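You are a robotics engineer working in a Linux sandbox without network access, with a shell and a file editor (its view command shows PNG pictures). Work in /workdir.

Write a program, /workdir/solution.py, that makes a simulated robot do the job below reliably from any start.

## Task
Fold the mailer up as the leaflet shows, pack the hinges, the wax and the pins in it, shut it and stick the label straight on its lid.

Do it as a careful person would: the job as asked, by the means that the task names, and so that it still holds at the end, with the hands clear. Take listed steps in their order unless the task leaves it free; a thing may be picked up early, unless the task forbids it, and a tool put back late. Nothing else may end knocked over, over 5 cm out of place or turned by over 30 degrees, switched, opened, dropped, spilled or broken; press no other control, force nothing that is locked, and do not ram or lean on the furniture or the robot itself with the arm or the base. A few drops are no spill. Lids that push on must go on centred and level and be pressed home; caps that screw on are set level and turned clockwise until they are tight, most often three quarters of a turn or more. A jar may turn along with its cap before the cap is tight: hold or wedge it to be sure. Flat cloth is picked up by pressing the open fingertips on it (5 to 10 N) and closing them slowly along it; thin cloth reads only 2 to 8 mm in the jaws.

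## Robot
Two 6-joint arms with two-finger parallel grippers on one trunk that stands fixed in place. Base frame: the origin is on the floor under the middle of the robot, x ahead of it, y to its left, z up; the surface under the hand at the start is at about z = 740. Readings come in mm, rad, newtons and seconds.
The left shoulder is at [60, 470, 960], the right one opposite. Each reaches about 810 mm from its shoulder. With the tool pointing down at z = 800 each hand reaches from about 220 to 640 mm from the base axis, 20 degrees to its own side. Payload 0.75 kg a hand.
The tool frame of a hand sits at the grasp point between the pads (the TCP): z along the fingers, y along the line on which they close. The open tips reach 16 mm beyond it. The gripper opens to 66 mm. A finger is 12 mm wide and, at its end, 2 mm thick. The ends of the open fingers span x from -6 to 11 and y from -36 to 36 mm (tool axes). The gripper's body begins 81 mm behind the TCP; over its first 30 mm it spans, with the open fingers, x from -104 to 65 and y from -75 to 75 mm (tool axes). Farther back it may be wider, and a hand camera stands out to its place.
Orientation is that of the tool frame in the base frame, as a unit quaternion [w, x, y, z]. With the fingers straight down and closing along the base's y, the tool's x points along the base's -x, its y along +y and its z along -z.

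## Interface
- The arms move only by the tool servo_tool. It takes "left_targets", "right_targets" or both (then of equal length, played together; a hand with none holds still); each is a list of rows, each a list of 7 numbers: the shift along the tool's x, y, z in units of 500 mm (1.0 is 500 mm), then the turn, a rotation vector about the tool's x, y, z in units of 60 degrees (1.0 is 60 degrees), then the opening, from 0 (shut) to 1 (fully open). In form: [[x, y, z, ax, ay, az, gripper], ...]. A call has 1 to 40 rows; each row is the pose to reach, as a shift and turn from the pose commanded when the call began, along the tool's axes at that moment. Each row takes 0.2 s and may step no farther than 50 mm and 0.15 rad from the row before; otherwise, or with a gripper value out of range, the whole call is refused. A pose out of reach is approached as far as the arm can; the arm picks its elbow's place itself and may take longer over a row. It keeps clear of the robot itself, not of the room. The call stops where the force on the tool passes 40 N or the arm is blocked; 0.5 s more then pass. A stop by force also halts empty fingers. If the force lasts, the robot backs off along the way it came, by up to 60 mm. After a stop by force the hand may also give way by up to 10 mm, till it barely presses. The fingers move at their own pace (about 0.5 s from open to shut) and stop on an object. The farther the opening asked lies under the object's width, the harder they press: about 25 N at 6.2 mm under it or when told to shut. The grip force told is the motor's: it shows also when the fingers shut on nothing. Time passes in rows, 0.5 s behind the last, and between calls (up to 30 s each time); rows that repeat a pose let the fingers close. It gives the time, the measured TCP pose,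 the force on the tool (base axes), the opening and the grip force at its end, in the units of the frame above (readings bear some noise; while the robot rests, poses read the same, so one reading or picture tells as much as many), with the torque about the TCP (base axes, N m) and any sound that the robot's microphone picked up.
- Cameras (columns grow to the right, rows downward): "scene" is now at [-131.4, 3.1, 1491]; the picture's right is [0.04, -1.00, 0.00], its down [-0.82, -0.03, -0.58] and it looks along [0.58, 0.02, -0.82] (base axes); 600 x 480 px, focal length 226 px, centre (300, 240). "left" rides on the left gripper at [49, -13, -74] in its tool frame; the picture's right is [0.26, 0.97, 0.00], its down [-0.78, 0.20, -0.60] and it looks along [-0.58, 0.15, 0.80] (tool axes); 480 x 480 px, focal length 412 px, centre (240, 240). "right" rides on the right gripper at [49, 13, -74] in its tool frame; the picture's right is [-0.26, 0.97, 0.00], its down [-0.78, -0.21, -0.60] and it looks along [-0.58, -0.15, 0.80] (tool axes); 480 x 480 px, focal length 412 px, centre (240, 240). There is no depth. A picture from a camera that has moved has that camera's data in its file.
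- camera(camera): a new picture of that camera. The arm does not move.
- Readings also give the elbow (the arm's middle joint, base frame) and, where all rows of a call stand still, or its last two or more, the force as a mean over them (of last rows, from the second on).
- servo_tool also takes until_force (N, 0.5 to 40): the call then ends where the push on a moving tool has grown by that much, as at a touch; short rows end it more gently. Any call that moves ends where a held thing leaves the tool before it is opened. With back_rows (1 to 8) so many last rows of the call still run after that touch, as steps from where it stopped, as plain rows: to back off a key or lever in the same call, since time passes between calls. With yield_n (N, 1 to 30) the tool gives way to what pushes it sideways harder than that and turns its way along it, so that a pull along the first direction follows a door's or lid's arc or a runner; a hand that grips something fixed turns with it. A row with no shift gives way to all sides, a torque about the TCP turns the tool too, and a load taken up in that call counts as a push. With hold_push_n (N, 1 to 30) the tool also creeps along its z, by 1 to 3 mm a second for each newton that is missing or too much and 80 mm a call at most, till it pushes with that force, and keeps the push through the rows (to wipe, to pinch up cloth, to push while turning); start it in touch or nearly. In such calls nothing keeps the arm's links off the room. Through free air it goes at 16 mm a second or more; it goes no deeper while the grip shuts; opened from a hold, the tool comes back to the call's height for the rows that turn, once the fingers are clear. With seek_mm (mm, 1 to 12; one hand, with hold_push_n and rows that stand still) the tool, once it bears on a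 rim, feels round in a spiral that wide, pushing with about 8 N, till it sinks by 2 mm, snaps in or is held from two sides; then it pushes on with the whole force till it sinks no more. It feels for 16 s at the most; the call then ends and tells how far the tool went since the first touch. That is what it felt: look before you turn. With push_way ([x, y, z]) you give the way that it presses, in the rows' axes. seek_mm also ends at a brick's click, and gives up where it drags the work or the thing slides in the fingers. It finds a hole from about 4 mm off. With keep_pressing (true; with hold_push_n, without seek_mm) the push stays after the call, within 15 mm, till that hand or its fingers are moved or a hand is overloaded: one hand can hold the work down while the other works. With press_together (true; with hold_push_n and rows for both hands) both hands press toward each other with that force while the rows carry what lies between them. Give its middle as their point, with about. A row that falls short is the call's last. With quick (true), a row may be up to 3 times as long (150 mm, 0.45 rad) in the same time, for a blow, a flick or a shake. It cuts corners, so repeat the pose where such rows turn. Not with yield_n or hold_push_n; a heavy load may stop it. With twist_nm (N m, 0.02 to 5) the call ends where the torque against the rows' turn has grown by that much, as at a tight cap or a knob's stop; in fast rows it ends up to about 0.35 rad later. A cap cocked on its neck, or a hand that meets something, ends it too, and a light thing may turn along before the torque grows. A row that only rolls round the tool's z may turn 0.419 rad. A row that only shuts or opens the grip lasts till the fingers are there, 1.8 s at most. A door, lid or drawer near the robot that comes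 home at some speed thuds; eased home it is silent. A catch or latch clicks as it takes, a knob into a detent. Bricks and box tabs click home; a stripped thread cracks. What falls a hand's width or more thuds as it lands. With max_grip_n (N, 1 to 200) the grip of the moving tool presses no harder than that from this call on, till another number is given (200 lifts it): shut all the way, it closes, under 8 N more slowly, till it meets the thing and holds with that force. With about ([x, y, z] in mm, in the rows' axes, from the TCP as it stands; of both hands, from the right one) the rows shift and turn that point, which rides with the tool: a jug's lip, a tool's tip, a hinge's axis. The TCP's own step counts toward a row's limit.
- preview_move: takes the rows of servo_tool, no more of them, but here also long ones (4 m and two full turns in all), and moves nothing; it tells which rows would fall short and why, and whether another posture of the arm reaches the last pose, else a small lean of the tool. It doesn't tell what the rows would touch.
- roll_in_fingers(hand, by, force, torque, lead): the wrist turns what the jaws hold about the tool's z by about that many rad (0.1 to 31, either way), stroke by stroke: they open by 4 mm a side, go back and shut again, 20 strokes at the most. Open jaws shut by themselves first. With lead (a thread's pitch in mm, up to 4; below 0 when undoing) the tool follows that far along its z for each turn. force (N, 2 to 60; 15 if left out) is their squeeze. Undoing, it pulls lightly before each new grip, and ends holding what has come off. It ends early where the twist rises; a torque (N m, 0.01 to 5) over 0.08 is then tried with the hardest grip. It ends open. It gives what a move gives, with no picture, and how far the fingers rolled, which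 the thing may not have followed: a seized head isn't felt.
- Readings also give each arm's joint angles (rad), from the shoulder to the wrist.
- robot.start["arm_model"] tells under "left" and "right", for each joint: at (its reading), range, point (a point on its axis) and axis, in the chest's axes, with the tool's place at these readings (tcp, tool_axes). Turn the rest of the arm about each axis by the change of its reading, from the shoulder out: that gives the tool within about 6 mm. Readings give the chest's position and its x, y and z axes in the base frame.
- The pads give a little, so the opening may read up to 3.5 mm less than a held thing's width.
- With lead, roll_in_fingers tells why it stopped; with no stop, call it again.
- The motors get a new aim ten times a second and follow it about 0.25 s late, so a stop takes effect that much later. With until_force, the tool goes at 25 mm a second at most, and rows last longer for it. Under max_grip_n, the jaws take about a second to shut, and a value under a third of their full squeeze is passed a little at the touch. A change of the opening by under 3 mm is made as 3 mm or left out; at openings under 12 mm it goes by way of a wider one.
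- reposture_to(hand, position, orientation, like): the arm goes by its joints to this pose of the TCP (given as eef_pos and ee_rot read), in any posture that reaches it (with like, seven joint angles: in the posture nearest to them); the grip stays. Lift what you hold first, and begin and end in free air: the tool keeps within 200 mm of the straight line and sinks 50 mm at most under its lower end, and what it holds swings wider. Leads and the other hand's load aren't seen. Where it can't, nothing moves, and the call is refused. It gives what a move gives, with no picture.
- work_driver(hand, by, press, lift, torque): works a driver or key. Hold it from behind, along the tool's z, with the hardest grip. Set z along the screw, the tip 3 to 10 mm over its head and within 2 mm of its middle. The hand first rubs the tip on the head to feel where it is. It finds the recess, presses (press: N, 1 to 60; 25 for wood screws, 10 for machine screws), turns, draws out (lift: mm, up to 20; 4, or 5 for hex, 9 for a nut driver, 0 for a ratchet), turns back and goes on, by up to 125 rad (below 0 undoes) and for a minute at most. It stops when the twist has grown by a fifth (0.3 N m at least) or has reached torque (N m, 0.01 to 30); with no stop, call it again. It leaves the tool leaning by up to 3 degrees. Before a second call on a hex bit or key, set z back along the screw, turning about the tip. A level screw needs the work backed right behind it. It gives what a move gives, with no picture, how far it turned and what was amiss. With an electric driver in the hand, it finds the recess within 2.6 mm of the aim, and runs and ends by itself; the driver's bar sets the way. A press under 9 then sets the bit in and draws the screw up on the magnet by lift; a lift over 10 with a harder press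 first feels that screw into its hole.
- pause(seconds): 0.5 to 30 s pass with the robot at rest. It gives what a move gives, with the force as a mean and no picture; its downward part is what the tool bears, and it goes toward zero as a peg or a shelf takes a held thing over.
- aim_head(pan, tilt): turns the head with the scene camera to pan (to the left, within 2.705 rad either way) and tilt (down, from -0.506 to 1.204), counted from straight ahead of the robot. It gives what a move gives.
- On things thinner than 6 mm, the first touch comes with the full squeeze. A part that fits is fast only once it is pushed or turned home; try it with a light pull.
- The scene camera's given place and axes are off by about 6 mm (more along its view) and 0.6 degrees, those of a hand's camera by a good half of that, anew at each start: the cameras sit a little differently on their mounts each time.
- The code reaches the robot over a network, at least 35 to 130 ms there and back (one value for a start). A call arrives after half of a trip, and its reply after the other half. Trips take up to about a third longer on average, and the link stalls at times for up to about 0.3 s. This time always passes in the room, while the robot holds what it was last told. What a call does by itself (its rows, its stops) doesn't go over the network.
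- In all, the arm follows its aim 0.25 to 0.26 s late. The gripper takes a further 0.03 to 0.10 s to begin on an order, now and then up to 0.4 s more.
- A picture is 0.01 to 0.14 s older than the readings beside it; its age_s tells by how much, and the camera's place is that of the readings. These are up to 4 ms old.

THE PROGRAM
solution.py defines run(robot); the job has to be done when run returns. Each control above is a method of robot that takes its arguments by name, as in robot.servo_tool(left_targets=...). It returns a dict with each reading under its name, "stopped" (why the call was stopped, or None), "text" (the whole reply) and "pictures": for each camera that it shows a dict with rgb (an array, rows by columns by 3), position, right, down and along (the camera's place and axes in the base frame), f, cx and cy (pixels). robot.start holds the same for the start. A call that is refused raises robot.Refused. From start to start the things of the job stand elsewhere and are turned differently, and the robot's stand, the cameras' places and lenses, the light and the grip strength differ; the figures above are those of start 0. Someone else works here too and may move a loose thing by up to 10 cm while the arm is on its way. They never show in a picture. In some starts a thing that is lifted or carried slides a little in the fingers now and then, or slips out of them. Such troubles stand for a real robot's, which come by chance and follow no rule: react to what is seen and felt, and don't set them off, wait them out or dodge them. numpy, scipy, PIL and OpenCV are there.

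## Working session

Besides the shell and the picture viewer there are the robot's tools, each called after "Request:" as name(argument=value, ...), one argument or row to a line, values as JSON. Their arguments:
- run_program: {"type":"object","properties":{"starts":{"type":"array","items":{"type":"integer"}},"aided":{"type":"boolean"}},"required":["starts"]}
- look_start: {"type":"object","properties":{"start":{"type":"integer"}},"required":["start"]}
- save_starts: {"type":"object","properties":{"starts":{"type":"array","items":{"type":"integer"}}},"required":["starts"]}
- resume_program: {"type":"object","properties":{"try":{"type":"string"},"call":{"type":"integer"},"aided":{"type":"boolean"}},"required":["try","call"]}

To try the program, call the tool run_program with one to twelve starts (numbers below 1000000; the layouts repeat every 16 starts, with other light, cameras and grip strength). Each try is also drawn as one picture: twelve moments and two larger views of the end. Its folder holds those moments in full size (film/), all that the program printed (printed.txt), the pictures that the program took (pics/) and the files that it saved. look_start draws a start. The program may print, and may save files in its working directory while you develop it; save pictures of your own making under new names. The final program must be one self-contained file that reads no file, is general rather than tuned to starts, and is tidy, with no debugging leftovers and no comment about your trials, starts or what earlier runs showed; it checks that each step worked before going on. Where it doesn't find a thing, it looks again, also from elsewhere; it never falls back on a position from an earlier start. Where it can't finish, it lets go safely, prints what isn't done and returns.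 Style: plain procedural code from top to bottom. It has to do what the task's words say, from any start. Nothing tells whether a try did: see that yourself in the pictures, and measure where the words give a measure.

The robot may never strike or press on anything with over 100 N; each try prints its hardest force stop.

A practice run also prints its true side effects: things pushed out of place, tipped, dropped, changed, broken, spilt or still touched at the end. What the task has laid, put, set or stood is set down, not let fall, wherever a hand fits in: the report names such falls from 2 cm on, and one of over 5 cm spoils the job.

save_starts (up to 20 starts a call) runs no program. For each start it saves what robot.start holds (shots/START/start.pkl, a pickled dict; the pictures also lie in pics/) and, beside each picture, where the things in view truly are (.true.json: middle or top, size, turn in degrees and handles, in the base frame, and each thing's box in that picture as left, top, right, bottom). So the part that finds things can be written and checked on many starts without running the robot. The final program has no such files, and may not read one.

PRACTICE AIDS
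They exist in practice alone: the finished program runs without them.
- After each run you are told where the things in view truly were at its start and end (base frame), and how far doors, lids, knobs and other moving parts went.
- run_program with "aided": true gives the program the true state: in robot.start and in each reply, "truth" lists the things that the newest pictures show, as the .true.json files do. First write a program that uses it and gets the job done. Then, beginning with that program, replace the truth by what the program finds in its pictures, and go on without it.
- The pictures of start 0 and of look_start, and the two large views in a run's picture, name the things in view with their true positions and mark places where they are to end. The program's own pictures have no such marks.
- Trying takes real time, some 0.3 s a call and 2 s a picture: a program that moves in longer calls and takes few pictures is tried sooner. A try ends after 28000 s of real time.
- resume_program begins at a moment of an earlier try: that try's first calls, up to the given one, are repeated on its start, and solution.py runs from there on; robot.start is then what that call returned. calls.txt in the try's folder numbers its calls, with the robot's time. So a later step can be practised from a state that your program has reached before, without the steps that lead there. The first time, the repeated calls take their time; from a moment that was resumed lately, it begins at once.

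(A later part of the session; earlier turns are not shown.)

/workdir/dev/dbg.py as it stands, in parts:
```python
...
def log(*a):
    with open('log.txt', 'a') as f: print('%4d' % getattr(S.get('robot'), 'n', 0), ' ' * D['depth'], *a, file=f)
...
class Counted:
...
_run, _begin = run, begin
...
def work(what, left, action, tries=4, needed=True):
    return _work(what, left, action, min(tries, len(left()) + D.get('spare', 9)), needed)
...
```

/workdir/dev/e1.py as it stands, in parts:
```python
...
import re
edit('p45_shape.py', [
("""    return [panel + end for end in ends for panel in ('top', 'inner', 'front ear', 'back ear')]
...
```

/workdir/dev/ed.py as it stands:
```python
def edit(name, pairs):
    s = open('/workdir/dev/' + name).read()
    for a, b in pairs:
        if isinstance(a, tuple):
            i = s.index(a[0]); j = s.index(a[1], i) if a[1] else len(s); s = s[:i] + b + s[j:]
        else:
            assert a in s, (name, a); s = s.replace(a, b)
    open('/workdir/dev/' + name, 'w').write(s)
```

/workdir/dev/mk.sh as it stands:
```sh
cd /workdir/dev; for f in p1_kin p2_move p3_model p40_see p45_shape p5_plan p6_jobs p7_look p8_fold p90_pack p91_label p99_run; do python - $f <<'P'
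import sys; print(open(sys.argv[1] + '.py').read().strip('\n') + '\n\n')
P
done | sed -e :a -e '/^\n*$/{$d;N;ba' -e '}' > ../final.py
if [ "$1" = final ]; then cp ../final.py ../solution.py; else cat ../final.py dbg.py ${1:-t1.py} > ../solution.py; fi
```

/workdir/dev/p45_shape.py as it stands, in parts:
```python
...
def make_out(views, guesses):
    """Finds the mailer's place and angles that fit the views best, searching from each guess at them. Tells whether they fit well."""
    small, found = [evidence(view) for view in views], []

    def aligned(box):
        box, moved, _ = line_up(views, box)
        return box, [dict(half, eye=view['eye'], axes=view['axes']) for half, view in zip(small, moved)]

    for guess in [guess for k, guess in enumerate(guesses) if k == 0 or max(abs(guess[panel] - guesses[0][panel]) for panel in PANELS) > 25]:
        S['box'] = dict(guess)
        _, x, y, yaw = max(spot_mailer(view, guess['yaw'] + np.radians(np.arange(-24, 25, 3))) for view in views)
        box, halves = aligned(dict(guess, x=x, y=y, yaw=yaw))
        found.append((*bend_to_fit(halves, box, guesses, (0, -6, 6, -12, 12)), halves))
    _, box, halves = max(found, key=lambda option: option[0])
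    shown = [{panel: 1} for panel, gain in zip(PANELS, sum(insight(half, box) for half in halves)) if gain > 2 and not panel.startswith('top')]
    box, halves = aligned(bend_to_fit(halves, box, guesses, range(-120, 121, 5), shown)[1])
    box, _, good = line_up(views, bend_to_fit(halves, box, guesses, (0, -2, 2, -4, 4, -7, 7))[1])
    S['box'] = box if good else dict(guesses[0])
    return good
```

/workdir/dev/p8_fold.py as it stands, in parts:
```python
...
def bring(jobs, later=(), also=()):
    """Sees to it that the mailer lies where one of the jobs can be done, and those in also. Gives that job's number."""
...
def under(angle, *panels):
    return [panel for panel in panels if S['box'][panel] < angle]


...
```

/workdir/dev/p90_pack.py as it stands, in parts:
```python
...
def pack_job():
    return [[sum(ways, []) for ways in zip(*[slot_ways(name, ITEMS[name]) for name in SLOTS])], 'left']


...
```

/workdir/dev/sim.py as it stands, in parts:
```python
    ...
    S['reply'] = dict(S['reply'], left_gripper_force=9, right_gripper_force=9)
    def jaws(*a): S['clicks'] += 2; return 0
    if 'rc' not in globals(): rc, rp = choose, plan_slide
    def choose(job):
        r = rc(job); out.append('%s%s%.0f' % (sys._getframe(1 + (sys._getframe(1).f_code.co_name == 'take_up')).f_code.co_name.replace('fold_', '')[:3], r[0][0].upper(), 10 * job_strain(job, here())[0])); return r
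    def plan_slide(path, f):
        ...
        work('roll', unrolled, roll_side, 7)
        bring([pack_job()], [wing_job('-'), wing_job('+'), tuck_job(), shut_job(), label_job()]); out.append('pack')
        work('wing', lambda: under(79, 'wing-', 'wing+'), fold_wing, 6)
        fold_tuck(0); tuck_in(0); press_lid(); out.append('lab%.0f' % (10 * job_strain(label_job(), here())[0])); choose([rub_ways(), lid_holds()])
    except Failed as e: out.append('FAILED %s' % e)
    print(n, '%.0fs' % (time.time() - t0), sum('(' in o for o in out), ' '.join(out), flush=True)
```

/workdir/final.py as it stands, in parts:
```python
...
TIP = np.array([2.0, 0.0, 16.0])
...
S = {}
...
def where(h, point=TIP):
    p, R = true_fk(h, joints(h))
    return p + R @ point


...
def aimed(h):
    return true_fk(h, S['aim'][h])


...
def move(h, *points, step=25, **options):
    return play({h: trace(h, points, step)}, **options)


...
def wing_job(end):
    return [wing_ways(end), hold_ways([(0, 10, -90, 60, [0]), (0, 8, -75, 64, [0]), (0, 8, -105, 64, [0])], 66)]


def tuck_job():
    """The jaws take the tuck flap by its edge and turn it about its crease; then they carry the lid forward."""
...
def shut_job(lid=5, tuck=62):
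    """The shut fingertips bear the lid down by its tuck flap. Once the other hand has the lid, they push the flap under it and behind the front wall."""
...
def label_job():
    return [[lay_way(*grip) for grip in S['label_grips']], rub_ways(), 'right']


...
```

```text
  File "solution.py", line 1589, in fold_back
    lift_flaps('tuck')
    ~~~~~~~~~~^^^^^^^^
  File "solution.py", line 2322, in g
    try: return f(*a, **k)
                ~^^^^^^^^^
  File "solution.py", line 1546, in lift_flaps
    work('a flap would not lift off the table', lambda: lying(*flaps), pinch_up, 3 + 2 * len(flaps))
    ~~~~^^^^^^^^^^^^^^^^^^^^^^^^^^^^^^^^^^^^^^^^^^^^^^^^^^^^^^^^^^^^^^^^^^^^^^^^^^^^^^^^^^^^^^^^^^^^
  File "solution.py", line 2308, in work
    return _work(what, left, action, min(tries, len(left()) + D.get('spare', 9)), needed)
  File "solution.py", line 1486, in work
    action(parts)
    ~~~~~~^^^^^^^
  File "solution.py", line 2242, in g
    try: r = f(*a, **k)
             ~^^^^^^^^^
  File "solution.py", line 2242, in g
    try: r = f(*a, **k)
             ~^^^^^^^^^
  File "solution.py", line 1506, in pinch_up
    flap = flaps[bring([[pinch_ways(flap)] for flap in flaps], {'tuck': [back_job()], 'front': [front_job()]}.get(flaps[0], [ear_job('back ear' + end) for end in '-+']))]
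                 ~~~~~^^^^^^^^^^^^^^^^^^^^^^^^^^^^^^^^^^^^^^^^^^^^^^^^^^^^^^^^^^^^^^^^^^^^^^^^^^^^^^^^^^^^^^^^^^^^^^^^^^^^^^^^^^^^^^^^^^^^^^^^^^^^^^^^^^^^^^^^^^^^^^^^^^^
  File "solution.py", line 2322, in g
    try: return f(*a, **k)
                ~^^^^^^^^^
  File "solution.py", line 1472, in bring
    path = route(jobs, later, also)
  File "solution.py", line 2242, in g
    try: r = f(*a, **k)
             ~^^^^^^^^^
  File "solution.py", line 953, in route
    for kind, _, strains in slide_holds(GRID[toll < 100]):
                            ~~~~~~~~~~~^^^^^^^^^^^^^^^^^^
  File "solution.py", line 1233, in slide_holds
    pins = [(u * sign, v) for sign in (-1, 1) for u, v in [(122, -28), (118, 78), (108, 172)] + [(118, -78)] * (box['front'] < 6)]
                                                                                                ~~~~~~~~~~~~~^~~~~~~~~~~~~~~~~~~~
TypeError: can't multiply sequence by non-int of type 'numpy.bool'

start 37: the program crashed; ended at 306 s after 118 calls; force stops 0; side effects: none; picture: runs/116_start37/film.png
truly, at the start (base frame, mm): mailer middle [440.0, 143.0, 741.0], turned -162.0 degrees; hinges middle [358.0, 380.0, 753.0], turned 4.0 degrees; mailer inside top [441.0, 139.0, 743.0], turned -162.0 degrees; wax middle [607.0, 484.0, 750.0], turned -135.0 degrees; pins middle [469.0, 517.0, 752.0], turned -40.0 degrees; label middle [424.0, -258.0, 815.0], turned -106.0 degrees; mailer right back ear middle [352.0, 30.0, 741.0], turned to 0.0 degrees (shut 90.0, open 0.0); mailer right inner wall middle [262.0, 84.0, 741.0], turned to -0.0 degrees (shut 90.0, open 0.0); mailer right wall top middle [291.0, 94.0, 741.0], turned to -0.0 degrees (shut 90.0, open 0.0); mailer right outer wall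 middle [320.0, 104.0, 741.0], turned to -0.0 degrees (shut 90.0, open 0.0); mailer right lid wing middle [389.0, -45.0, 741.0], turned to 0.0 degrees (shut 90.0, open 0.0); mailer front wall middle [414.0, 220.0, 741.0], turned to 0.0 degrees (shut 90.0, open 0.0); mailer right front ear middle [302.0, 182.0, 741.0], turned to -0.0 degrees (shut 90.0, open 0.0); mailer back wall middle [465.0, 65.0, 741.0], turned to -0.0 degrees (shut 90.0, open 0.0); mailer left front ear middle [527.0, 256.0, 741.0], turned to -0.0 degrees (shut 90.0, open 0.0); mailer lid middle [490.0, -10.0, 741.0], turned to -0.0 degrees (shut 90.0, open 0.0)
truly, at the end (base frame, mm): mailer middle [440.0, 143.0, 741.0], turned -162.0 degrees; hinges middle [406.0, 617.0, 753.0], turned 0.0 degrees; mailer inside top [441.0, 139.0, 743.0], turned -162.0 degrees; wax middle [607.0, 484.0, 750.0], turned -135.0 degrees; pins middle [469.0, 517.0, 752.0], turned -40.0 degrees; label middle [424.0, -258.0, 815.0], turned -106.0 degrees; label feeder middle [470.0, -271.0, 777.0], turned -106.0 degrees
truly, parts that move: mailer right back ear turns from 90 (shut) to 0 (open) degrees: 0 at the start, 0 to 0 on the way, 0 at the end; mailer right inner wall turns from 90 (shut) to 0 (open) degrees: -0 at the start, -0 to -0 on the way, -0 at the end; mailer right wall top turns from 90 (shut) to 0 (open) degrees: -0 at the start, -0 to -0 on the way, -0 at the end; mailer right outer wall turns from 90 (shut) to 0 (open) degrees: -0 at the start, -0 to -0 on the way, -0 at the end; mailer right lid wing turns from 90 (shut) to 0 (open) degrees: 0 at the start, 0 to 0 on the way, 0 at the end; mailer front wall turns from 90 (shut) to 0 (open) degrees: 0 at the start, 0 to 0 on the way, 0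 at the end; mailer right front ear turns from 90 (shut) to 0 (open) degrees: -0 at the start, -0 to -0 on the way, -0 at the end; mailer back wall turns from 90 (shut) to 0 (open) degrees: -0 at the start, -0 to -0 on the way, -0 at the end
^^^^^^^^^^^^^^^^^^
  File "solution.py", line 2141, in run
    work('the back wall does not stand', lambda: under(70, 'back'), fold_back)
    ~~~~^^^^^^^^^^^^^^^^^^^^^^^^^^^^^^^^^^^^^^^^^^^^^^^^^^^^^^^^^^^^^^^^^^^^^^
  File "solution.py", line 2308, in work
    return _work(what, left, action, min(tries, len(left()) + D.get('spare', 9)), needed)
  File "solution.py", line 1486, in work
    action(parts)
    ~~~~~~^^^^^^^
  File "solution.py", line 2242, in g
    try: r = f(*a, **k)
             ~^^^^^^^^^
  File "solution.py", line 1589, in fold_back
    lift_flaps('tuck')
    ~~~~~~~~~~^^^^^^^^
  File "solution.py", line 2322, in g
    try: return f(*a, **k)
                ~^^^^^^^^^
  File "solution.py", line 1546, in lift_flaps
    work('a flap would not lift off the table', lambda: lying(*flaps), pinch_up, 3 + 2 * len(flaps))
    ~~~~^^^^^^^^^^^^^^^^^^^^^^^^^^^^^^^^^^^^^^^^^^^^^^^^^^^^^^^^^^^^^^^^^^^^^^^^^^^^^^^^^^^^^^^^^^^^
  File "solution.py", line 2308, in work
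    return _work(what, left, action, min(tries, len(left()) + D.get('spare', 9)), needed)
  File "solution.py", line 1486, in work
    action(parts)
    ~~~~~~^^^^^^^
  File "solution.py", line 2242, in g
    try: r = f(*a, **k)
             ~^^^^^^^^^
  File "solution.py", line 2242, in g
    try: r = f(*a, **k)
             ~^^^^^^^^^
  File "solution.py", line 1506, in pinch_up
    flap = flaps[bring([[pinch_ways(flap)] for flap in flaps], {'tuck': [back_job()], 'front': [front_job()]}.get(flaps[0], [ear_job('back ear' + end) for end in '-+']))]
                 ~~~~~^^^^^^^^^^^^^^^^^^^^^^^^^^^^^^^^^^^^^^^^^^^^^^^^^^^^^^^^^^^^^^^^^^^^^^^^^^^^^^^^^^^^^^^^^^^^^^^^^^^^^^^^^^^^^^^^^^^^^^^^^^^^^^^^^^^^^^^^^^^^^^^^^^^
  File "solution.py", line 2322, in g
    try: return f(*a, **k)
                ~^^^^^^^^^
  File "solution.py", line 1472, in bring
    path = route(jobs, later, also)
  File "solution.py", line 2242, in g
    try: r = f(*a, **k)
             ~^^^^^^^^^
  File "solution.py", line 953, in route
    for kind, _, strains in slide_holds(GRID[toll < 100]):
                            ~~~~~~~~~~~^^^^^^^^^^^^^^^^^^
  File "solution.py", line 1233, in slide_holds
    pins = [(u * sign, v) for sign in (-1, 1) for u, v in [(122, -28), (118, 78), (108, 172)] + [(118, -78)] * (box['front'] < 6)]
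                                                                                                ~~~~~~~~~~~~~^~~~~~~~~~~~~~~~~~~~
TypeError: can't multiply sequence by non-int of type 'numpy.bool'

start 38: the program crashed; ended at 423 s after 169 calls; force stops 0; side effects: none; picture: runs/116_start38/film.png
truly, at the start (base frame, mm): mailer middle [355.0, 154.0, 741.0], turned -102.0 degrees; hinges middle [371.0, 436.0, 753.0], turned -55.0 degrees; mailer inside top [359.0, 153.0, 743.0], turned -102.0 degrees; wax middle [602.0, 279.0, 750.0], turned -65.0 degrees; pins middle [589.0, 411.0, 752.0], turned -58.0 degrees; label middle [395.0, -213.0, 815.0], turned -122.0 degrees; mailer right front ear middle [252.0, 55.0, 741.0], turned to -0.0 degrees (shut 90.0, open 0.0); mailer right outer wall middle [329.0, 31.0, 741.0], turned to -0.0 degrees (shut 90.0, open 0.0); mailer right wall top middle [323.0, 1.0, 741.0], turned to 0.0 degrees (shut 90.0, open 0.0); mailer right inner wall middle [317.0, -29.0, 741.0], turned to 0.0 degrees (shut 90.0, open 0.0); mailer right back ear middle [409.0, 22.0, 741.0], turned to 0.0 degrees (shut 90.0, open 0.0); mailer front wall middle [276.0, 171.0, 741.0], turned to 0.0 degrees (shut 90.0, open 0.0); mailer back wall middle [435.0, 137.0, 741.0], turned to -0.0 degrees (shut 90.0, open 0.0); mailer right lid wing middle [492.0, 16.0, 741.0], turned to 0.0 degrees (shut 90.0, open 0.0); mailer lid middle [513.0, 121.0, 741.0], turned to -0.0 degrees (shut 90.0, open 0.0); mailer left front ear middle [301.0, 287.0, 741.0], turned to -0.0 degrees (shut 90.0, open 0.0)
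truly, at the end (base frame, mm): mailer middle [355.0, 154.0, 741.0], turned -102.0 degrees; hinges middle [403.0, 649.0, 753.0], turned 1.0 degrees; mailer inside top [359.0, 153.0, 743.0], turned -102.0 degrees; wax middle [525.0, 650.0, 750.0], turned 1.0 degrees; pins middle [284.0, 647.0, 752.0], turned -180.0 degrees; label middle [395.0, -213.0, 815.0], turned -122.0 degrees; mailer left front ear middle [301.0, 287.0, 741.0], turned to -0.0 degrees (shut 90.0, open 0.0); mailer left inner wall middle [394.0, 337.0, 741.0], turned to 0.0 degrees (shut 90.0, open 0.0); mailer left wall top middle [388.0, 308.0, 741.0], turned to 0.0 degrees (shut 90.0, open 0.0); mailer left outer wall middle [381.0, 278.0, 741.0], turned to -0.0 degrees (shut 90.0, open 0.0); label feeder middle [435.0, -239.0, 777.0], turned -122.0 degrees
truly, parts that move: mailer right front ear turns from 90 (shut) to 0 (open) degrees: -0 at the start, -0 to -0 on the way, -0 at the end; mailer right outer wall turns from 90 (shut) to 0 (open) degrees: -0 at the start, -0 to -0 on the way, -0 at the end; mailer right wall top turns from 90 (shut) to 0 (open) degrees: 0 at the start, 0 to 0 on the way, 0 at the end; mailer right inner wall turns from 90 (shut) to 0 (open) degrees: 0 at the start, 0 to 0 on the way, 0 at the end; mailer right back ear turns from 90 (shut) to 0 (open) degrees: 0 at the start, 0 to 0 on the way, 0 at the end; mailer front wall turns from 90 (shut) to 0 (open) degrees: 0 at the start, 0 to 0 on the way, 0 at the end; mailer back wall turns from 90 (shut) to 0 (open) degrees: -0 at the start, -0 to -0 on the way, -0 at the end; mailer right lid wing turns from 90 (shut) to 0 (open) degrees: 0 at the start, 0 to 0 on the way, 0 at the end
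^^^^^^^^^^^^^^^^^^
  File "solution.py", line 2141, in run
    work('the back wall does not stand', lambda: under(70, 'back'), fold_back)
    ~~~~^^^^^^^^^^^^^^^^^^^^^^^^^^^^^^^^^^^^^^^^^^^^^^^^^^^^^^^^^^^^^^^^^^^^^^
  File "solution.py", line 2308, in work
    return _work(what, left, action, min(tries, len(left()) + D.get('spare', 9)), needed)
  File "solution.py", line 1486, in work
    action(parts)
    ~~~~~~^^^^^^^
  File "solution.py", line 2242, in g
    try: r = f(*a, **k)
             ~^^^^^^^^^
  File "solution.py", line 1589, in fold_back
    lift_flaps('tuck')
    ~~~~~~~~~~^^^^^^^^
  File "solution.py", line 2322, in g
    try: return f(*a, **k)
                ~^^^^^^^^^
  File "solution.py", line 1546, in lift_flaps
    work('a flap would not lift off the table', lambda: lying(*flaps), pinch_up, 3 + 2 * len(flaps))
    ~~~~^^^^^^^^^^^^^^^^^^^^^^^^^^^^^^^^^^^^^^^^^^^^^^^^^^^^^^^^^^^^^^^^^^^^^^^^^^^^^^^^^^^^^^^^^^^^
  File "solution.py", line 2308, in work
    return _work(what, left, action, min(tries, len(left()) + D.get('spare', 9)), needed)
  File "solution.py", line 1486, in work
    action(parts)
    ~~~~~~^^^^^^^
  File "solution.py", line 2242, in g
    try: r = f(*a, **k)
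             ~^^^^^^^^^
  File "solution.py", line 2242, in g
    try: r = f(*a, **k)
             ~^^^^^^^^^
  File "solution.py", line 1506, in pinch_up
    flap = flaps[bring([[pinch_ways(flap)] for flap in flaps], {'tuck': [back_job()], 'front': [front_job()]}.get(flaps[0], [ear_job('back ear' + end) for end in '-+']))]
                 ~~~~~^^^^^^^^^^^^^^^^^^^^^^^^^^^^^^^^^^^^^^^^^^^^^^^^^^^^^^^^^^^^^^^^^^^^^^^^^^^^^^^^^^^^^^^^^^^^^^^^^^^^^^^^^^^^^^^^^^^^^^^^^^^^^^^^^^^^^^^^^^^^^^^^^^^
  File "solution.py", line 2322, in g
    try: return f(*a, **k)
                ~^^^^^^^^^
  File "solution.py", line 1472, in bring
    path = route(jobs, later, also)
  File "solution.py", line 2242, in g
    try: r = f(*a, **k)
             ~^^^^^^^^^
  File "solution.py", line 953, in route
    for kind, _, strains in slide_holds(GRID[toll < 100]):
                            ~~~~~~~~~~~^^^^^^^^^^^^^^^^^^
  File "solution.py", line 1233, in slide_holds
    pins = [(u * sign, v) for sign in (-1, 1) for u, v in [(122, -28), (118, 78), (108, 172)] + [(118, -78)] * (box['front'] < 6)]
                                                                                                ~~~~~~~~~~~~~^~~~~~~~~~~~~~~~~~~~
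TypeError: can't multiply sequence by non-int of type 'numpy.bool'

start 39: the program crashed; ended at 409 s after 161 calls; force stops 0; side effects: none; picture: runs/116_start39/film.png
truly, at the start (base frame, mm): mailer middle [365.0, 29.0, 741.0], turned -107.0 degrees; hinges middle [320.0, 397.0, 753.0], turned -41.0 degrees; mailer inside top [369.0, 28.0, 743.0], turned -107.0 degrees; wax middle [482.0, 465.0, 750.0], turned -83.0 degrees; pins middle [619.0, 186.0, 752.0], turned 80.0 degrees; label middle [417.0, -301.0, 815.0], turned -75.0 degrees; mailer right front ear middle [253.0, -61.0, 741.0], turned to -0.0 degrees (shut 90.0, open 0.0); mailer right outer wall middle [327.0, -92.0, 741.0], turned to -0.0 degrees (shut 90.0, open 0.0); mailer right wall top middle [318.0, -121.0, 741.0], turned to 0.0 degrees (shut 90.0, open 0.0); mailer front wall middle [287.0, 53.0, 741.0], turned to 0.0 degrees (shut 90.0, open 0.0); mailer right inner wall middle [309.0, -150.0, 741.0], turned to 0.0 degrees (shut 90.0, open 0.0); mailer right back ear middle [406.0, -108.0, 741.0], turned to 0.0 degrees (shut 90.0, open 0.0); mailer left inner wall middle [420.0, 207.0, 741.0], turned to 0.0 degrees (shut 90.0, open 0.0); mailer back wall middle [443.0, 4.0, 741.0], turned to -0.0 degrees (shut 90.0, open 0.0); mailer left wall top middle [411.0, 179.0, 741.0], turned to 0.0 degrees (shut 90.0, open 0.0); mailer left front ear middle [324.0, 166.0, 741.0], turned to -0.0 degrees (shut 90.0, open 0.0)
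truly, at the end (base frame, mm): mailer middle [365.0, 29.0, 741.0], turned -107.0 degrees; hinges middle [403.0, 575.0, 753.0], turned 0.0 degrees; mailer inside top [369.0, 28.0, 743.0], turned -107.0 degrees; wax middle [482.0, 465.0, 750.0], turned -83.0 degrees; pins middle [536.0, 583.0, 752.0], turned 0.0 degrees; label middle [417.0, -301.0, 815.0], turned -75.0 degrees; label feeder middle [464.0, -288.0, 777.0], turned -75.0 degrees
truly, parts that move: mailer right front ear turns from 90 (shut) to 0 (open) degrees: -0 at the start, -0 to -0 on the way, -0 at the end; mailer right outer wall turns from 90 (shut) to 0 (open) degrees: -0 at the start, -0 to -0 on the way, -0 at the end; mailer right wall top turns from 90 (shut) to 0 (open) degrees: 0 at the start, 0 to 0 on the way, 0 at the end; mailer front wall turns from 90 (shut) to 0 (open) degrees: 0 at the start, 0 to 0 on the way, 0 at the end; mailer right inner wall turns from 90 (shut) to 0 (open) degrees: 0 at the start, 0 to 0 on the way, 0 at the end; mailer right back ear turns from 90 (shut) to 0 (open) degrees: 0 at the start, 0 to 0 on the way, 0 at the end; mailer left inner wall turns from 90 (shut) to 0 (open) degrees: 0 at the start, 0 to 0 on the way, 0 at the end; mailer back wall turns from 90 (shut) to 0 (open) degrees: -0 at the start, -0 to -0 on the way, -0 at the end
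^^^^^^^^^^^^^^^^^^
  File "solution.py", line 2141, in run
    work('the back wall does not stand', lambda: under(70, 'back'), fold_back)
    ~~~~^^^^^^^^^^^^^^^^^^^^^^^^^^^^^^^^^^^^^^^^^^^^^^^^^^^^^^^^^^^^^^^^^^^^^^
  File "solution.py", line 2308, in work
    return _work(what, left, action, min(tries, len(left()) + D.get('spare', 9)), needed)
  File "solution.py", line 1486, in work
    action(parts)
    ~~~~~~^^^^^^^
  File "solution.py", line 2242, in g
    try: r = f(*a, **k)
             ~^^^^^^^^^
  File "solution.py", line 1589, in fold_back
    lift_flaps('tuck')
    ~~~~~~~~~~^^^^^^^^
  File "solution.py", line 2322, in g
    try: return f(*a, **k)
                ~^^^^^^^^^
  File "solution.py", line 1546, in lift_flaps
    work('a flap would not lift off the table', lambda: lying(*flaps), pinch_up, 3 + 2 * len(flaps))
    ~~~~^^^^^^^^^^^^^^^^^^^^^^^^^^^^^^^^^^^^^^^^^^^^^^^^^^^^^^^^^^^^^^^^^^^^^^^^^^^^^^^^^^^^^^^^^^^^
  File "solution.py", line 2308, in work
    return _work(what, left, action, min(tries, len(left()) + D.get('spare', 9)), needed)
  File "solution.py", line 1486, in work
    action(parts)
    ~~~~~~^^^^^^^
  File "solution.py", line 2242, in g
    try: r = f(*a, **k)
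             ~^^^^^^^^^
  File "solution.py", line 2242, in g
    try: r = f(*a, **k)
             ~^^^^^^^^^
  File "solution.py", line 1506, in pinch_up
    flap = flaps[bring([[pinch_ways(flap)] for flap in flaps], {'tuck': [back_job()], 'front': [front_job()]}.get(flaps[0], [ear_job('back ear' + end) for end in '-+']))]
                 ~~~~~^^^^^^^^^^^^^^^^^^^^^^^^^^^^^^^^^^^^^^^^^^^^^^^^^^^^^^^^^^^^^^^^^^^^^^^^^^^^^^^^^^^^^^^^^^^^^^^^^^^^^^^^^^^^^^^^^^^^^^^^^^^^^^^^^^^^^^^^^^^^^^^^^^^
  File "solution.py", line 2322, in g
    try: return f(*a, **k)
                ~^^^^^^^^^
  File "solution.py", line 1472, in bring
    path = route(jobs, later, also)
  File "solution.py", line 2242, in g
    try: r = f(*a, **k)
             ~^^^^^^^^^
  File "solution.py", line 953, in route
    for kind, _, strains in slide_holds(GRID[toll < 100]):
                            ~~~~~~~~~~~^^^^^^^^^^^^^^^^^^
  File "solution.py", line 1233, in slide_holds
    pins = [(u * sign, v) for sign in (-1, 1) for u, v in [(122, -28), (118, 78), (108, 172)] + [(118, -78)] * (box['front'] < 6)]
                                                                                                ~~~~~~~~~~~~~^~~~~~~~~~~~~~~~~~~~
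TypeError: can't multiply sequence by non-int of type 'numpy.bool'

start 40: the program crashed; ended at 246 s after 102 calls; force stops 0; side effects: none; picture: runs/116_start40/film.png
truly, at the start (base frame, mm): mailer middle [457.0, 205.0, 741.0], turned -54.0 degrees; hinges middle [466.0, 449.0, 753.0], turned -93.0 degrees; mailer inside top [460.0, 207.0, 743.0], turned -54.0 degrees; wax middle [438.0, 547.0, 750.0], turned -149.0 degrees; pins middle [391.0, 452.0, 752.0], turned 157.0 degrees; label middle [513.0, -208.0, 815.0], turned -53.0 degrees; mailer front wall middle [391.0, 157.0, 741.0], turned to 0.0 degrees (shut 90.0, open 0.0); mailer right front ear middle [461.0, 62.0, 741.0], turned to -0.0 degrees (shut 90.0, open 0.0); mailer left front ear middle [323.0, 254.0, 741.0], turned to -0.0 degrees (shut 90.0, open 0.0); mailer right outer wall middle [530.0, 102.0, 741.0], turned to -0.0 degrees (shut 90.0, open 0.0); mailer left inner wall middle [348.0, 357.0, 741.0], turned to 0.0 degrees (shut 90.0, open 0.0); mailer right wall top middle [548.0, 77.0, 741.0], turned to 0.0 degrees (shut 90.0, open 0.0); mailer left back ear middle [453.0, 348.0, 741.0], turned to 0.0 degrees (shut 90.0, open 0.0); mailer left wall top middle [366.0, 332.0, 741.0], turned to 0.0 degrees (shut 90.0, open 0.0); mailer left outer wall middle [384.0, 307.0, 741.0], turned to -0.0 degrees (shut 90.0, open 0.0); mailer right inner wall middle [566.0, 52.0, 741.0], turned to 0.0 degrees (shut 90.0, open 0.0)
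truly, at the end (base frame, mm): mailer middle [457.0, 205.0, 741.0], turned -54.0 degrees; hinges middle [469.0, 718.0, 753.0], turned 180.0 degrees; mailer inside top [460.0, 207.0, 743.0], turned -54.0 degrees; wax middle [438.0, 547.0, 750.0], turned -149.0 degrees; pins middle [388.0, 642.0, 752.0], turned 180.0 degrees; label middle [513.0, -208.0, 815.0], turned -53.0 degrees; mailer left inner wall middle [348.0, 357.0, 741.0], turned to 0.0 degrees (shut 90.0, open 0.0); mailer left wall top middle [366.0, 332.0, 741.0], turned to 0.0 degrees (shut 90.0, open 0.0); mailer left outer wall middle [384.0, 307.0, 741.0], turned to -0.0 degrees (shut 90.0, open 0.0); mailer left front ear middle [323.0, 254.0, 741.0], turned to -0.0 degrees (shut 90.0, open 0.0); mailer left back ear middle [453.0, 348.0, 741.0], turned to 0.0 degrees (shut 90.0, open 0.0)
truly, parts that move: mailer front wall turns from 90 (shut) to 0 (open) degrees: 0 at the start, 0 to 0 on the way, 0 at the end; mailer right front ear turns from 90 (shut) to 0 (open) degrees: -0 at the start, -0 to -0 on the way, -0 at the end; mailer left front ear turns from 90 (shut) to 0 (open) degrees: -0 at the start, -0 to -0 on the way, -0 at the end; mailer right outer wall turns from 90 (shut) to 0 (open) degrees: -0 at the start, -0 to -0 on the way, -0 at the end; mailer left inner wall turns from 90 (shut) to 0 (open) degrees: 0 at the start, 0 to 0 on the way, 0 at the end; mailer right wall top turns from 90 (shut) to 0 (open) degrees: 0 at the start, 0 to 0 on the way, 0 at the end; mailer left back ear turns from 90 (shut) to 0 (open) degrees: 0 at the start, 0 to 0 on the way, 0 at the end; mailer left wall top turns from 90 (shut) to 0 (open) degrees: 0 at the start, 0 to 0 on the way, 0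 at the end
Traceback (most recent call last):
  File "solution.py", line 2290, in run
    try: _run(Counted(robot, 0))
         ~~~~^^^^^^^^^^^^^^^^^^^
  File "solution.py", line 2137, in run
    bring([middle_job()], [[pinch_ways('tuck')], back_job()])
    ~~~~~^^^^^^^^^^^^^^^^^^^^^^^^^^^^^^^^^^^^^^^^^^^^^^^^^^^^
  File "solution.py", line 2322, in g
    try: return f(*a, **k)
                ~^^^^^^^^^
  File "solution.py", line 1472, in bring
    path = route(jobs, later, also)
  File "solution.py", line 2242, in g
    try: r = f(*a, **k)
             ~^^^^^^^^^
  File "solution.py", line 953, in route
    for kind, _, strains in slide_holds(GRID[toll < 100]):
                            ~~~~~~~~~~~^^^^^^^^^^^^^^^^^^
  File "solution.py", line 1233, in slide_holds
    pins = [(u * sign, v) for sign in (-1, 1) for u, v in [(122, -28), (118, 78), (108, 172)] + [(118, -78)] * (box['front'] < 6)]
                                                                                                ~~~~~~~~~~~~~^~~~~~~~~~~~~~~~~~~~
TypeError: can't multiply sequence by non-int of type 'numpy.bool'

start 41: the program crashed; ended at 420 s after 165 calls; force stops 0; side effects: none; picture: runs/116_start41/film.png
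truly, at the start (base frame, mm): mailer middle [417.0, 105.0, 741.0], turned 42.0 degrees; hinges middle [267.0, 508.0, 753.0], turned 62.0 degrees; mailer inside top [415.0, 108.0, 743.0], turned 42.0 degrees; wax middle [584.0, 463.0, 750.0], turned -83.0 degrees; pins middle [488.0, 398.0, 752.0], turned 18.0 degrees; label middle [400.0, -210.0, 815.0], turned -74.0 degrees; mailer right lid wing middle [387.0, 297.0, 741.0], turned to 0.0 degrees (shut 90.0, open 0.0); mailer tuck flap middle [257.0, 281.0, 741.0], turned to -0.0 degrees (shut 90.0, open 0.0); mailer left inner wall middle [279.0, -21.0, 741.0], turned to 0.0 degrees (shut 90.0, open 0.0); mailer left wall top middle [302.0, -1.0, 741.0], turned to 0.0 degrees (shut 90.0, open 0.0); mailer left outer wall middle [324.0, 20.0, 741.0], turned to -0.0 degrees (shut 90.0, open 0.0); mailer lid middle [309.0, 224.0, 741.0], turned to -0.0 degrees (shut 90.0, open 0.0); mailer left front ear middle [384.0, -34.0, 741.0], turned to -0.0 degrees (shut 90.0, open 0.0); mailer left back ear middle [276.0, 84.0, 741.0], turned to 0.0 degrees (shut 90.0, open 0.0); mailer right back ear middle [451.0, 244.0, 741.0], turned to 0.0 degrees (shut 90.0, open 0.0); mailer left lid wing middle [229.0, 153.0, 741.0], turned to 0.0 degrees (shut 90.0, open 0.0)
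truly, at the end (base frame, mm): mailer middle [418.0, 104.0, 742.0], turned 42.0 degrees; hinges middle [267.0, 508.0, 753.0], turned 62.0 degrees; mailer inside top [415.0, 107.0, 743.0], turned 42.0 degrees; wax middle [403.0, 643.0, 750.0], turned -180.0 degrees; pins middle [319.0, 723.0, 752.0], turned 1.0 degrees; label middle [400.0, -210.0, 815.0], turned -74.0 degrees; mailer tuck flap middle [259.0, 279.0, 751.0], turned to 22.6 degrees (shut 90.0, open 0.0); cubby divider middle [380.0, -709.0, 778.0], turned 0.0 degrees; mailer right lid wing middle [388.0, 296.0, 742.0], turned to 0.1 degrees (shut 90.0, open 0.0); mailer lid middle [309.0, 223.0, 741.0], turned to 0.0 degrees (shut 90.0, open 0.0); cubby divider middle [380.0, -751.0, 778.0], turned 0.0 degrees; divider block middle [380.0, -730.0, 751.0], turned -90.0 degrees
truly, parts that move: mailer right lid wing turns from 90 (shut) to 0 (open) degrees: 0 at the start, 0 to 0.1 on the way, 0.1 at the end; mailer tuck flap turns from 90 (shut) to 0 (open) degrees: -0 at the start, -0 to 43.9 on the way, 22.6 at the end; mailer left inner wall turns from 90 (shut) to 0 (open) degrees: 0 at the start, 0 to 0 on the way, -0 at the end; mailer left wall top turns from 90 (shut) to 0 (open) degrees: 0 at the start, 0 to 0 on the way, 0 at the end; mailer left outer wall turns from 90 (shut) to 0 (open) degrees: -0 at the start, -0 to -0 on the way, 0 at the end; mailer lid turns from 90 (shut) to 0 (open) degrees: -0 at the start, -0 to -0 on the way, 0 at the end; mailer left front ear turns from 90 (shut) to 0 (open) degrees: -0 at the start, -0 to -0 on the way, 0 at the end; mailer left back ear turns from 90 (shut) to 0 (open) degrees: 0 at the start, 0 to 0 on the way, 0 at the end
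Traceback (most recent call last):
  File "solution.py", line 2290, in run
    try: _run(Counted(robot, 0))
         ~~~~^^^^^^^^^^^^^^^^^^^
  File "solution.py", line 2141, in run
    work('the back wall does not stand', lambda: under(70, 'back'), fold_back)
    ~~~~^^^^^^^^^^^^^^^^^^^^^^^^^^^^^^^^^^^^^^^^^^^^^^^^^^^^^^^^^^^^^^^^^^^^^^
  File "solution.py", line 2308, in work
    return _work(what, left, action, min(tries, len(left()) + D.get('spare', 9)), needed)
  File "solution.py", line 1486, in work
    action(parts)
    ~~~~~~^^^^^^^
  File "solution.py", line 2242, in g
    try: r = f(*a, **k)
             ~^^^^^^^^^
  File "solution.py", line 1590, in fold_back
    bring([back_job()], [[pinch_ways('front')], front_job()])
    ~~~~~^^^^^^^^^^^^^^^^^^^^^^^^^^^^^^^^^^^^^^^^^^^^^^^^^^^^
  File "solution.py", line 2322, in g
    try: return f(*a, **k)
                ~^^^^^^^^^
  File "solution.py", line 1472, in bring
    path = route(jobs, later, also)
  File "solution.py", line 2242, in g
    try: r = f(*a, **k)
             ~^^^^^^^^^
  File "solution.py", line 953, in route
    for kind, _, strains in slide_holds(GRID[toll < 100]):
                            ~~~~~~~~~~~^^^^^^^^^^^^^^^^^^
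  File "solution.py", line 1233, in slide_holds
    pins = [(u * sign, v) for sign in (-1, 1) for u, v in [(122, -28), (118, 78), (108, 172)] + [(118, -78)] * (box['front'] < 6)]
                                                                                                ~~~~~~~~~~~~~^~~~~~~~~~~~~~~~~~~~
TypeError: can't multiply sequence by non-int of type 'numpy.bool'

start 42: the program crashed; ended at 218 s after 80 calls; force stops 0; side effects: none; picture: runs/116_start42/film.png
truly, at the start (base frame, mm): mailer middle [470.0, 170.0, 741.0], turned 58.0 degrees; hinges middle [634.0, 501.0, 753.0], turned -91.0 degrees; mailer inside top [466.0, 172.0, 743.0], turned 58.0 degrees; wax middle [370.0, 532.0, 750.0], turned 25.0 degrees; pins middle [450.0, 402.0, 752.0], turned 86.0 degrees; label middle [419.0, -238.0, 815.0], turned -55.0 degrees; cubby divider middle [480.0, -709.0, 778.0], turned 0.0 degrees; cubby divider middle [480.0, -751.0, 778.0], turned 0.0 degrees; divider block middle [480.0, -730.0, 751.0], turned -90.0 degrees; mailer right lid wing middle [388.0, 346.0, 741.0], turned to 0.0 degrees (shut 90.0, open 0.0); mailer right back ear middle [464.0, 313.0, 741.0], turned to 0.0 degrees (shut 90.0, open 0.0); mailer lid middle [332.0, 255.0, 741.0], turned to -0.0 degrees (shut 90.0, open 0.0); mailer tuck flap middle [268.0, 295.0, 741.0], turned to -0.0 degrees (shut 90.0, open 0.0); mailer back wall middle [400.0, 213.0, 741.0], turned to -0.0 degrees (shut 90.0, open 0.0); mailer right outer wall middle [536.0, 277.0, 741.0], turned to -0.0 degrees (shut 90.0, open 0.0); mailer right wall top middle [552.0, 303.0, 741.0], turned to 0.0 degrees (shut 90.0, open 0.0)
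truly, at the end (base frame, mm): mailer middle [470.0, 170.0, 741.0], turned 58.0 degrees; hinges middle [634.0, 501.0, 753.0], turned -91.0 degrees; mailer inside top [466.0, 172.0, 743.0], turned 58.0 degrees; wax middle [370.0, 532.0, 750.0], turned 25.0 degrees; pins middle [401.0, 643.0, 752.0], turned 0.0 degrees; label middle [419.0, -238.0, 815.0], turned -55.0 degrees; mailer tuck flap middle [268.0, 295.0, 741.0], turned to -0.0 degrees (shut 90.0, open 0.0); mailer right lid wing middle [388.0, 346.0, 741.0], turned to 0.0 degrees (shut 90.0, open 0.0); mailer lid middle [332.0, 255.0, 741.0], turned to -0.0 degrees (shut 90.0, open 0.0); mailer right back ear middle [464.0, 313.0, 741.0], turned to 0.0 degrees (shut 90.0, open 0.0); cubby divider middle [480.0, -709.0, 778.0], turned 0.0 degrees
truly, parts that move: mailer right lid wing turns from 90 (shut) to 0 (open) degrees: 0 at the start, 0 to 0 on the way, 0 at the end; mailer right back ear turns from 90 (shut) to 0 (open) degrees: 0 at the start, 0 to 0 on the way, 0 at the end; mailer lid turns from 90 (shut) to 0 (open) degrees: -0 at the start, -0 to -0 on the way, -0 at the end; mailer tuck flap turns from 90 (shut) to 0 (open) degrees: -0 at the start, -0 to -0 on the way, -0 at the end; mailer back wall turns from 90 (shut) to 0 (open) degrees: -0 at the start, -0 to -0 on the way, -0 at the end; mailer right outer wall turns from 90 (shut) to 0 (open) degrees: -0 at the start, -0 to -0 on the way, -0 at the end; mailer right wall top turns from 90 (shut) to 0 (open) degrees: 0 at the start, 0 to 0 on the way, 0 at the end; mailer left lid wing turns from 90 (shut) to 0 (open) degrees: 0 at the start, 0 to 0 on the way, 0 at the end
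Traceback (most recent call last):
  File "solution.py", line 2290, in run
    try: _run(Counted(robot, 0))
         ~~~~^^^^^^^^^^^^^^^^^^^
  File "solution.py", line 2137, in run
    bring([middle_job()], [[pinch_ways('tuck')], back_job()])
    ~~~~~^^^^^^^^^^^^^^^^^^^^^^^^^^^^^^^^^^^^^^^^^^^^^^^^^^^^
  File "solution.py", line 2322, in g
    try: return f(*a, **k)
                ~^^^^^^^^^
  File "solution.py", line 1472, in bring
    path = route(jobs, later, also)
  File "solution.py", line 2242, in g
    try: r = f(*a, **k)
             ~^^^^^^^^^
  File "solution.py", line 953, in route
    for kind, _, strains in slide_holds(GRID[toll < 100]):
                            ~~~~~~~~~~~^^^^^^^^^^^^^^^^^^
  File "solution.py", line 1233, in slide_holds
    pins = [(u * sign, v) for sign in (-1, 1) for u, v in [(122, -28), (118, 78), (108, 172)] + [(118, -78)] * (box['front'] < 6)]
                                                                                                ~~~~~~~~~~~~~^~~~~~~~~~~~~~~~~~~~
TypeError: can't multiply sequence by non-int of type 'numpy.bool'

start 43: the program crashed; ended at 218 s after 80 calls; force stops 0; side effects: none; picture: runs/116_start43/film.png
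truly, at the start (base frame, mm): mailer middle [383.0, 215.0, 741.0], turned -45.0 degrees; hinges middle [301.0, 428.0, 753.0], turned 180.0 degrees; mailer inside top [386.0, 218.0, 743.0], turned -45.0 degrees; wax middle [381.0, 538.0, 750.0], turned -65.0 degrees; pins middle [626.0, 502.0, 752.0], turned -120.0 degrees; label middle [287.0, -235.0, 815.0], turned -72.0 degrees; mailer front wall middle [325.0, 158.0, 741.0], turned to 0.0 degrees (shut 90.0, open 0.0); mailer right front ear middle [410.0, 75.0, 741.0], turned to -0.0 degrees (shut 90.0, open 0.0); mailer left front ear middle [242.0, 242.0, 741.0], turned to -0.0 degrees (shut 90.0, open 0.0); mailer right outer wall middle [472.0, 126.0, 741.0], turned to -0.0 degrees (shut 90.0, open 0.0); mailer right wall top middle [493.0, 104.0, 741.0], turned to 0.0 degrees (shut 90.0, open 0.0); mailer left back ear middle [356.0, 356.0, 741.0], turned to 0.0 degrees (shut 90.0, open 0.0); mailer left lid wing middle [422.0, 405.0, 741.0], turned to 0.0 degrees (shut 90.0, open 0.0); mailer right inner wall middle [515.0, 83.0, 741.0], turned to 0.0 degrees (shut 90.0, open 0.0); mailer left wall top middle [272.0, 326.0, 741.0], turned to 0.0 degrees (shut 90.0, open 0.0); mailer left inner wall middle [251.0, 348.0, 741.0], turned to 0.0 degrees (shut 90.0, open 0.0)
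truly, at the end (base frame, mm): mailer middle [383.0, 215.0, 741.0], turned -45.0 degrees; hinges middle [400.0, 658.0, 753.0], turned 180.0 degrees; mailer inside top [386.0, 218.0, 743.0], turned -45.0 degrees; wax middle [381.0, 538.0, 750.0], turned -65.0 degrees; pins middle [626.0, 502.0, 752.0], turned -120.0 degrees; label middle [287.0, -235.0, 815.0], turned -72.0 degrees; mailer left inner wall middle [251.0, 348.0, 741.0], turned to 0.0 degrees (shut 90.0, open 0.0); mailer left wall top middle [272.0, 326.0, 741.0], turned to 0.0 degrees (shut 90.0, open 0.0); mailer left back ear middle [356.0, 356.0, 741.0], turned to 0.0 degrees (shut 90.0, open 0.0); mailer left outer wall middle [294.0, 304.0, 741.0], turned to -0.0 degrees (shut 90.0, open 0.0); mailer left lid wing middle [422.0, 405.0, 741.0], turned to 0.0 degrees (shut 90.0, open 0.0); cubby divider middle [380.0, -709.0, 778.0], turned 0.0 degrees; mailer left front ear middle [242.0, 242.0, 741.0], turned to -0.0 degrees (shut 90.0, open 0.0); label feeder middle [332.0, -220.0, 777.0], turned -72.0 degrees; cubby divider middle [380.0, -751.0, 778.0], turned 0.0 degrees; divider block middle [380.0, -730.0, 751.0], turned -90.0 degrees
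truly, parts that move: mailer front wall turns from 90 (shut) to 0 (open) degrees: 0 at the start, 0 to 0 on the way, 0 at the end; mailer right front ear turns from 90 (shut) to 0 (open) degrees: -0 at the start, -0 to -0 on the way, -0 at the end; mailer left front ear turns from 90 (shut) to 0 (open) degrees: -0 at the start, -0 to -0 on the way, -0 at the end; mailer right outer wall turns from 90 (shut) to 0 (open) degrees: -0 at the start, -0 to -0 on the way, -0 at the end; mailer right wall top turns from 90 (shut) to 0 (open) degrees: 0 at the start, 0 to 0 on the way, 0 at the end; mailer left back ear turns from 90 (shut) to 0 (open) degrees: 0 at the start, 0 to 0 on the way, 0 at the end; mailer left lid wing turns from 90 (shut) to 0 (open) degrees: 0 at the start, 0 to 0 on the way, 0 at the end; mailer right inner wall turns from 90 (shut) to 0 (open) degrees: 0 at the start, 0 to 0 on the way, 0 at the end
Traceback (most recent call last):
  File "solution.py", line 2290, in run
    try: _run(Counted(robot, 0))
         ~~~~^^^^^^^^^^^^^^^^^^^
  File "solution.py", line 2137, in run
    bring([middle_job()], [[pinch_ways('tuck')], back_job()])
    ~~~~~^^^^^^^^^^^^^^^^^^^^^^^^^^^^^^^^^^^^^^^^^^^^^^^^^^^^
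  File "solution.py", line 2322, in g
    try: return f(*a, **k)
                ~^^^^^^^^^
  File "solution.py", line 1472, in bring
    path = route(jobs, later, also)
  File "solution.py", line 2242, in g
    try: r = f(*a, **k)
             ~^^^^^^^^^
  File "solution.py", line 953, in route
    for kind, _, strains in slide_holds(GRID[toll < 100]):
                            ~~~~~~~~~~~^^^^^^^^^^^^^^^^^^
  File "solution.py", line 1233, in slide_holds
    pins = [(u * sign, v) for sign in (-1, 1) for u, v in [(122, -28), (118, 78), (108, 172)] + [(118, -78)] * (box['front'] < 6)]
                                                                                                ~~~~~~~~~~~~~^~~~~~~~~~~~~~~~~~~~
TypeError: can't multiply sequence by non-int of type 'numpy.bool'
```

```bash
cd /workdir/dev; python - <<'E'
from ed import edit
edit('p45_shape.py', [("    S['box'] = box if good else dict(guesses[0])", "    S['box'] = {key: float(value) for key, value in (box if good else guesses[0]).items()}")])
edit('dbg.py', [("    try: _run(Counted(robot, 0))\n    except Exception: log(traceback.format_exc()); raise", "    try: _run(Counted(robot, 0))\n    except Exception: log('CRASH', traceback.format_exc()[-900:]); print('crash')")])
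edit('sim.py', [("    def jaws(*a): S['clicks'] += 2; return 0", "    def jaws(*a): S['clicks'] += 2; return 0\n    def where(h, point=TIP): return S['last'][h][0] + S['last'][h][1] @ point\n    def move(h, *points, **k): S.setdefault('last', {})[h] = points[-1]; return True\n    def aimed(h): return S['last'][h][:2]"),
("        bring([pack_job()], [wing_job('-'), wing_job('+'), tuck_job(), shut_job(), label_job()]); out.append('pack')\n        work('wing', lambda: under(79, 'wing-', 'wing+'), fold_wing, 6)\n", "        work('wing', lambda: under(79, 'wing-', 'wing+'), fold_wing, 6)\n        bring([pack_job()], [tuck_job(), shut_job(), label_job()]); out.append('pack')\n")])
E
sh mk.sh; cd ..; grep -h "seen\|UNSEEN\|cal " runs/116_*/log.txt | cut -c1-150 | head -50; (timeout 500 python dev/sim.py 0 2>&1 | tail -8 | cut -c1-700) & (timeout 500 python dev/sim.py 5 2>&1 | tail -8 | cut -c1-700); wait
```

```text
  40  cal 0.51 [14, 0] [ 0.7  0.2 -0.3 -1.8 -0.7 -1. ] [-0.4 -1.4  0.8] [ 1.1 -6.  -3.8]
 158  cal 0.52 [0, 0, 14, 0] [-0.9 -0.   0.3  3.   0.1  3.6] [ 0.8 -1.5 -2.8] [-2.8 -3.8 -1.9]
 169  seen l [-0.3  0.9 -0.6] 3 (345 48 -8)  
  40  cal 0.58 [14, 0] [ 0.2  0.2  0.   0.1  1.6 -3.6] [-1.2 -1.5 -0.3] [-3.2 -4.8  7.3]
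  78  seen l [-7.1 -1.8 -0.6] 3 (317 170 -66)  
  39  cal 0.44 [13, 0] [-0.2 -0.2 -0.1  1.7  2.1  2.4] [-0.8 -0.4 -0.2] [-0.  -0.6 -3.2]
 103  seen l [-9.  -1.7 -0.3] 3 (393 126 -75)  
  41  cal 0.65 [14, 0] [-0.1 -0.1 -0.   1.5 -2.8 -1.2] [-3.1 -0.1  0.4] [-2.9  3.7  6.8]
 137  cal 0.58 [0, 0, 14, 0] [ 0.2  0.3  0.  -1.4  0.2 -0.1] [ 0.2 -0.7  1.4] [ 1.1  1.7 -1.1]
 147  seen l [ 0.4 -4.1 -0.7] 3 (448 137 110)  
  38  cal 0.50 [14, 0] [ 0.1  0.4 -0.4  0.5 -0.5  6.2] [-0.8  0.8 -0.2] [ 0.3  0.9 -3.8]
 175  cal 0.50 [0, 0, 13, 0] [-0.4 -0.  -0.2  0.1  2.2 -0.4] [ 1.1  0.2 -1.9] [ 1.5 -0.1  1.9]
 185  seen l [-3.2 -0.  -0.4] 3 (399 -9 -4)  
  41  cal 0.45 [14, 0] [-0.1  0.4 -0.4  1.6  2.  -1.8] [-0.6 -0.8 -2.6] [ 0.6  3.2 -0.7]
 106  cal 0.49 [0, 0, 14, 0] [-0.3 -0.1 -0.2  1.2  3.2  3.3] [-0.2 -2.7 -0.6] [ 1.4 -0.9 -3.4]
 116  seen l [-9.9 -4.3  0. ] 3 (440 143 -162)  | w++6
  40  cal 0.56 [14, 0] [-0.4  0.1 -0.1  3.9  1.5 -1.7] [-0.6 -1.6 -1.2] [-2.6  2.9 -0.1]
 155  cal 0.56 [0, 0, 14, 0] [-0.3  0.2  0.1  1.6 -0.4  0.7] [-2.4 -4.   0.5] [-5.2  1.3  2.8]
 166  seen l [-3.6 -2.5 -0.1] 3 (355 154 -102)  
  39  cal 0.45 [14, 0] [ 0.8  0.2 -0.  -4.3 -0.2 -1.1] [-2.7 -0.2 -1.1] [-1.6 -3.6 -0.4]
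 149  cal 0.49 [0, 0, 14, 0] [ 0.5  0.5  0.1 -0.5 -1.3  1.6] [-0.8  1.4  0.6] [-1.9 -0.4  0.3]
 159  seen l [ 0.3  2.9 -0.3] 3 (365 29 -107)  
  39  cal 0.47 [14, 0] [-0.7 -0.  -0.   2.9 -3.3  0.7] [-1.3  0.4  0.1] [0.4 0.9 0.2]
 100  seen l [10.4 -2.2 -0.6] 3 (457 205 -54)  
  39  cal 0.53 [14, 0] [ 0.3  0.1 -0.4 -0.3  1.4 -0.9] [-0.6 -1.5  1.8] [ 4.6  1.2 -1.4]
 125  cal 0.54 [0, 0, 14, 0] [-0.4  0.1  0.   1.9  0.9 -0.8] [-0.6 -1.9 -1.1] [-2.9  1.   1.4]
 135  seen l [-6.2  0.3  0.1] 3 (417 105 42)  
 162   seen l [-7.3 -0.9 -0.1] 3 (418 104 42) tuck:23 
  39  cal 0.53 [14, 0] [ 0.5  0.1 -0.4 -1.6  0.4 -1.3] [-1.5 -0.8  0.9] [-5.2  0.9  6.8]
  77  seen l [-2.1  1.9  0.4] 3 (470 170 58)  
  42  cal 0.46 [14, 0] [ 0.   0.2 -0.2 -0.1  0.1 -0.9] [-0.4  0.7 -0.4] [-6.   1.6  7.2]
  78  seen l [ 0.6  2.7 -0.1] 3 (383 215 -45)  
5 55s 16 v668/123 p~(440,120,165) p~(440,60,98) p>(425,-15,30) pinL4 bacL7 j~(395,90,165) j>(395,90,-165) pinL4 froL7 j>(380,30,-105) pinR5 j>(410,15,-60) pinL3 j>(395,45,-98) earL4 earL4 j~(395,30,8) j>(380,15,75) earL1 earL5 j>(380,165,90) squL0 rolR6 j>(365,-75,75) rolL7 j~(395,0,-165) j>(395,0,-135) winR6 j>(395,15,173) winR3 pack j>(395,0,45) tucR5 tucR3 preR2 lab4 <moL4
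0 58s 12 v938/287 p>(380,0,23) pinL5 bacL6 j~(365,75,165) j>(365,75,-165) pinL3 froL4 j>(320,0,-90) pinL7 pinR7 earL7 j~(380,15,68) earL1 j>(380,45,75) earL4 j~(395,-45,-120) earL9 j>(380,180,90) squL0 rolR6 j>(380,-105,83) rolL5 j~(365,-45,-165) j>(350,-30,-135) winR3 j>(350,45,-45) winL3 pack tucL5 tucR9 preL0 lab12 <moL4
```

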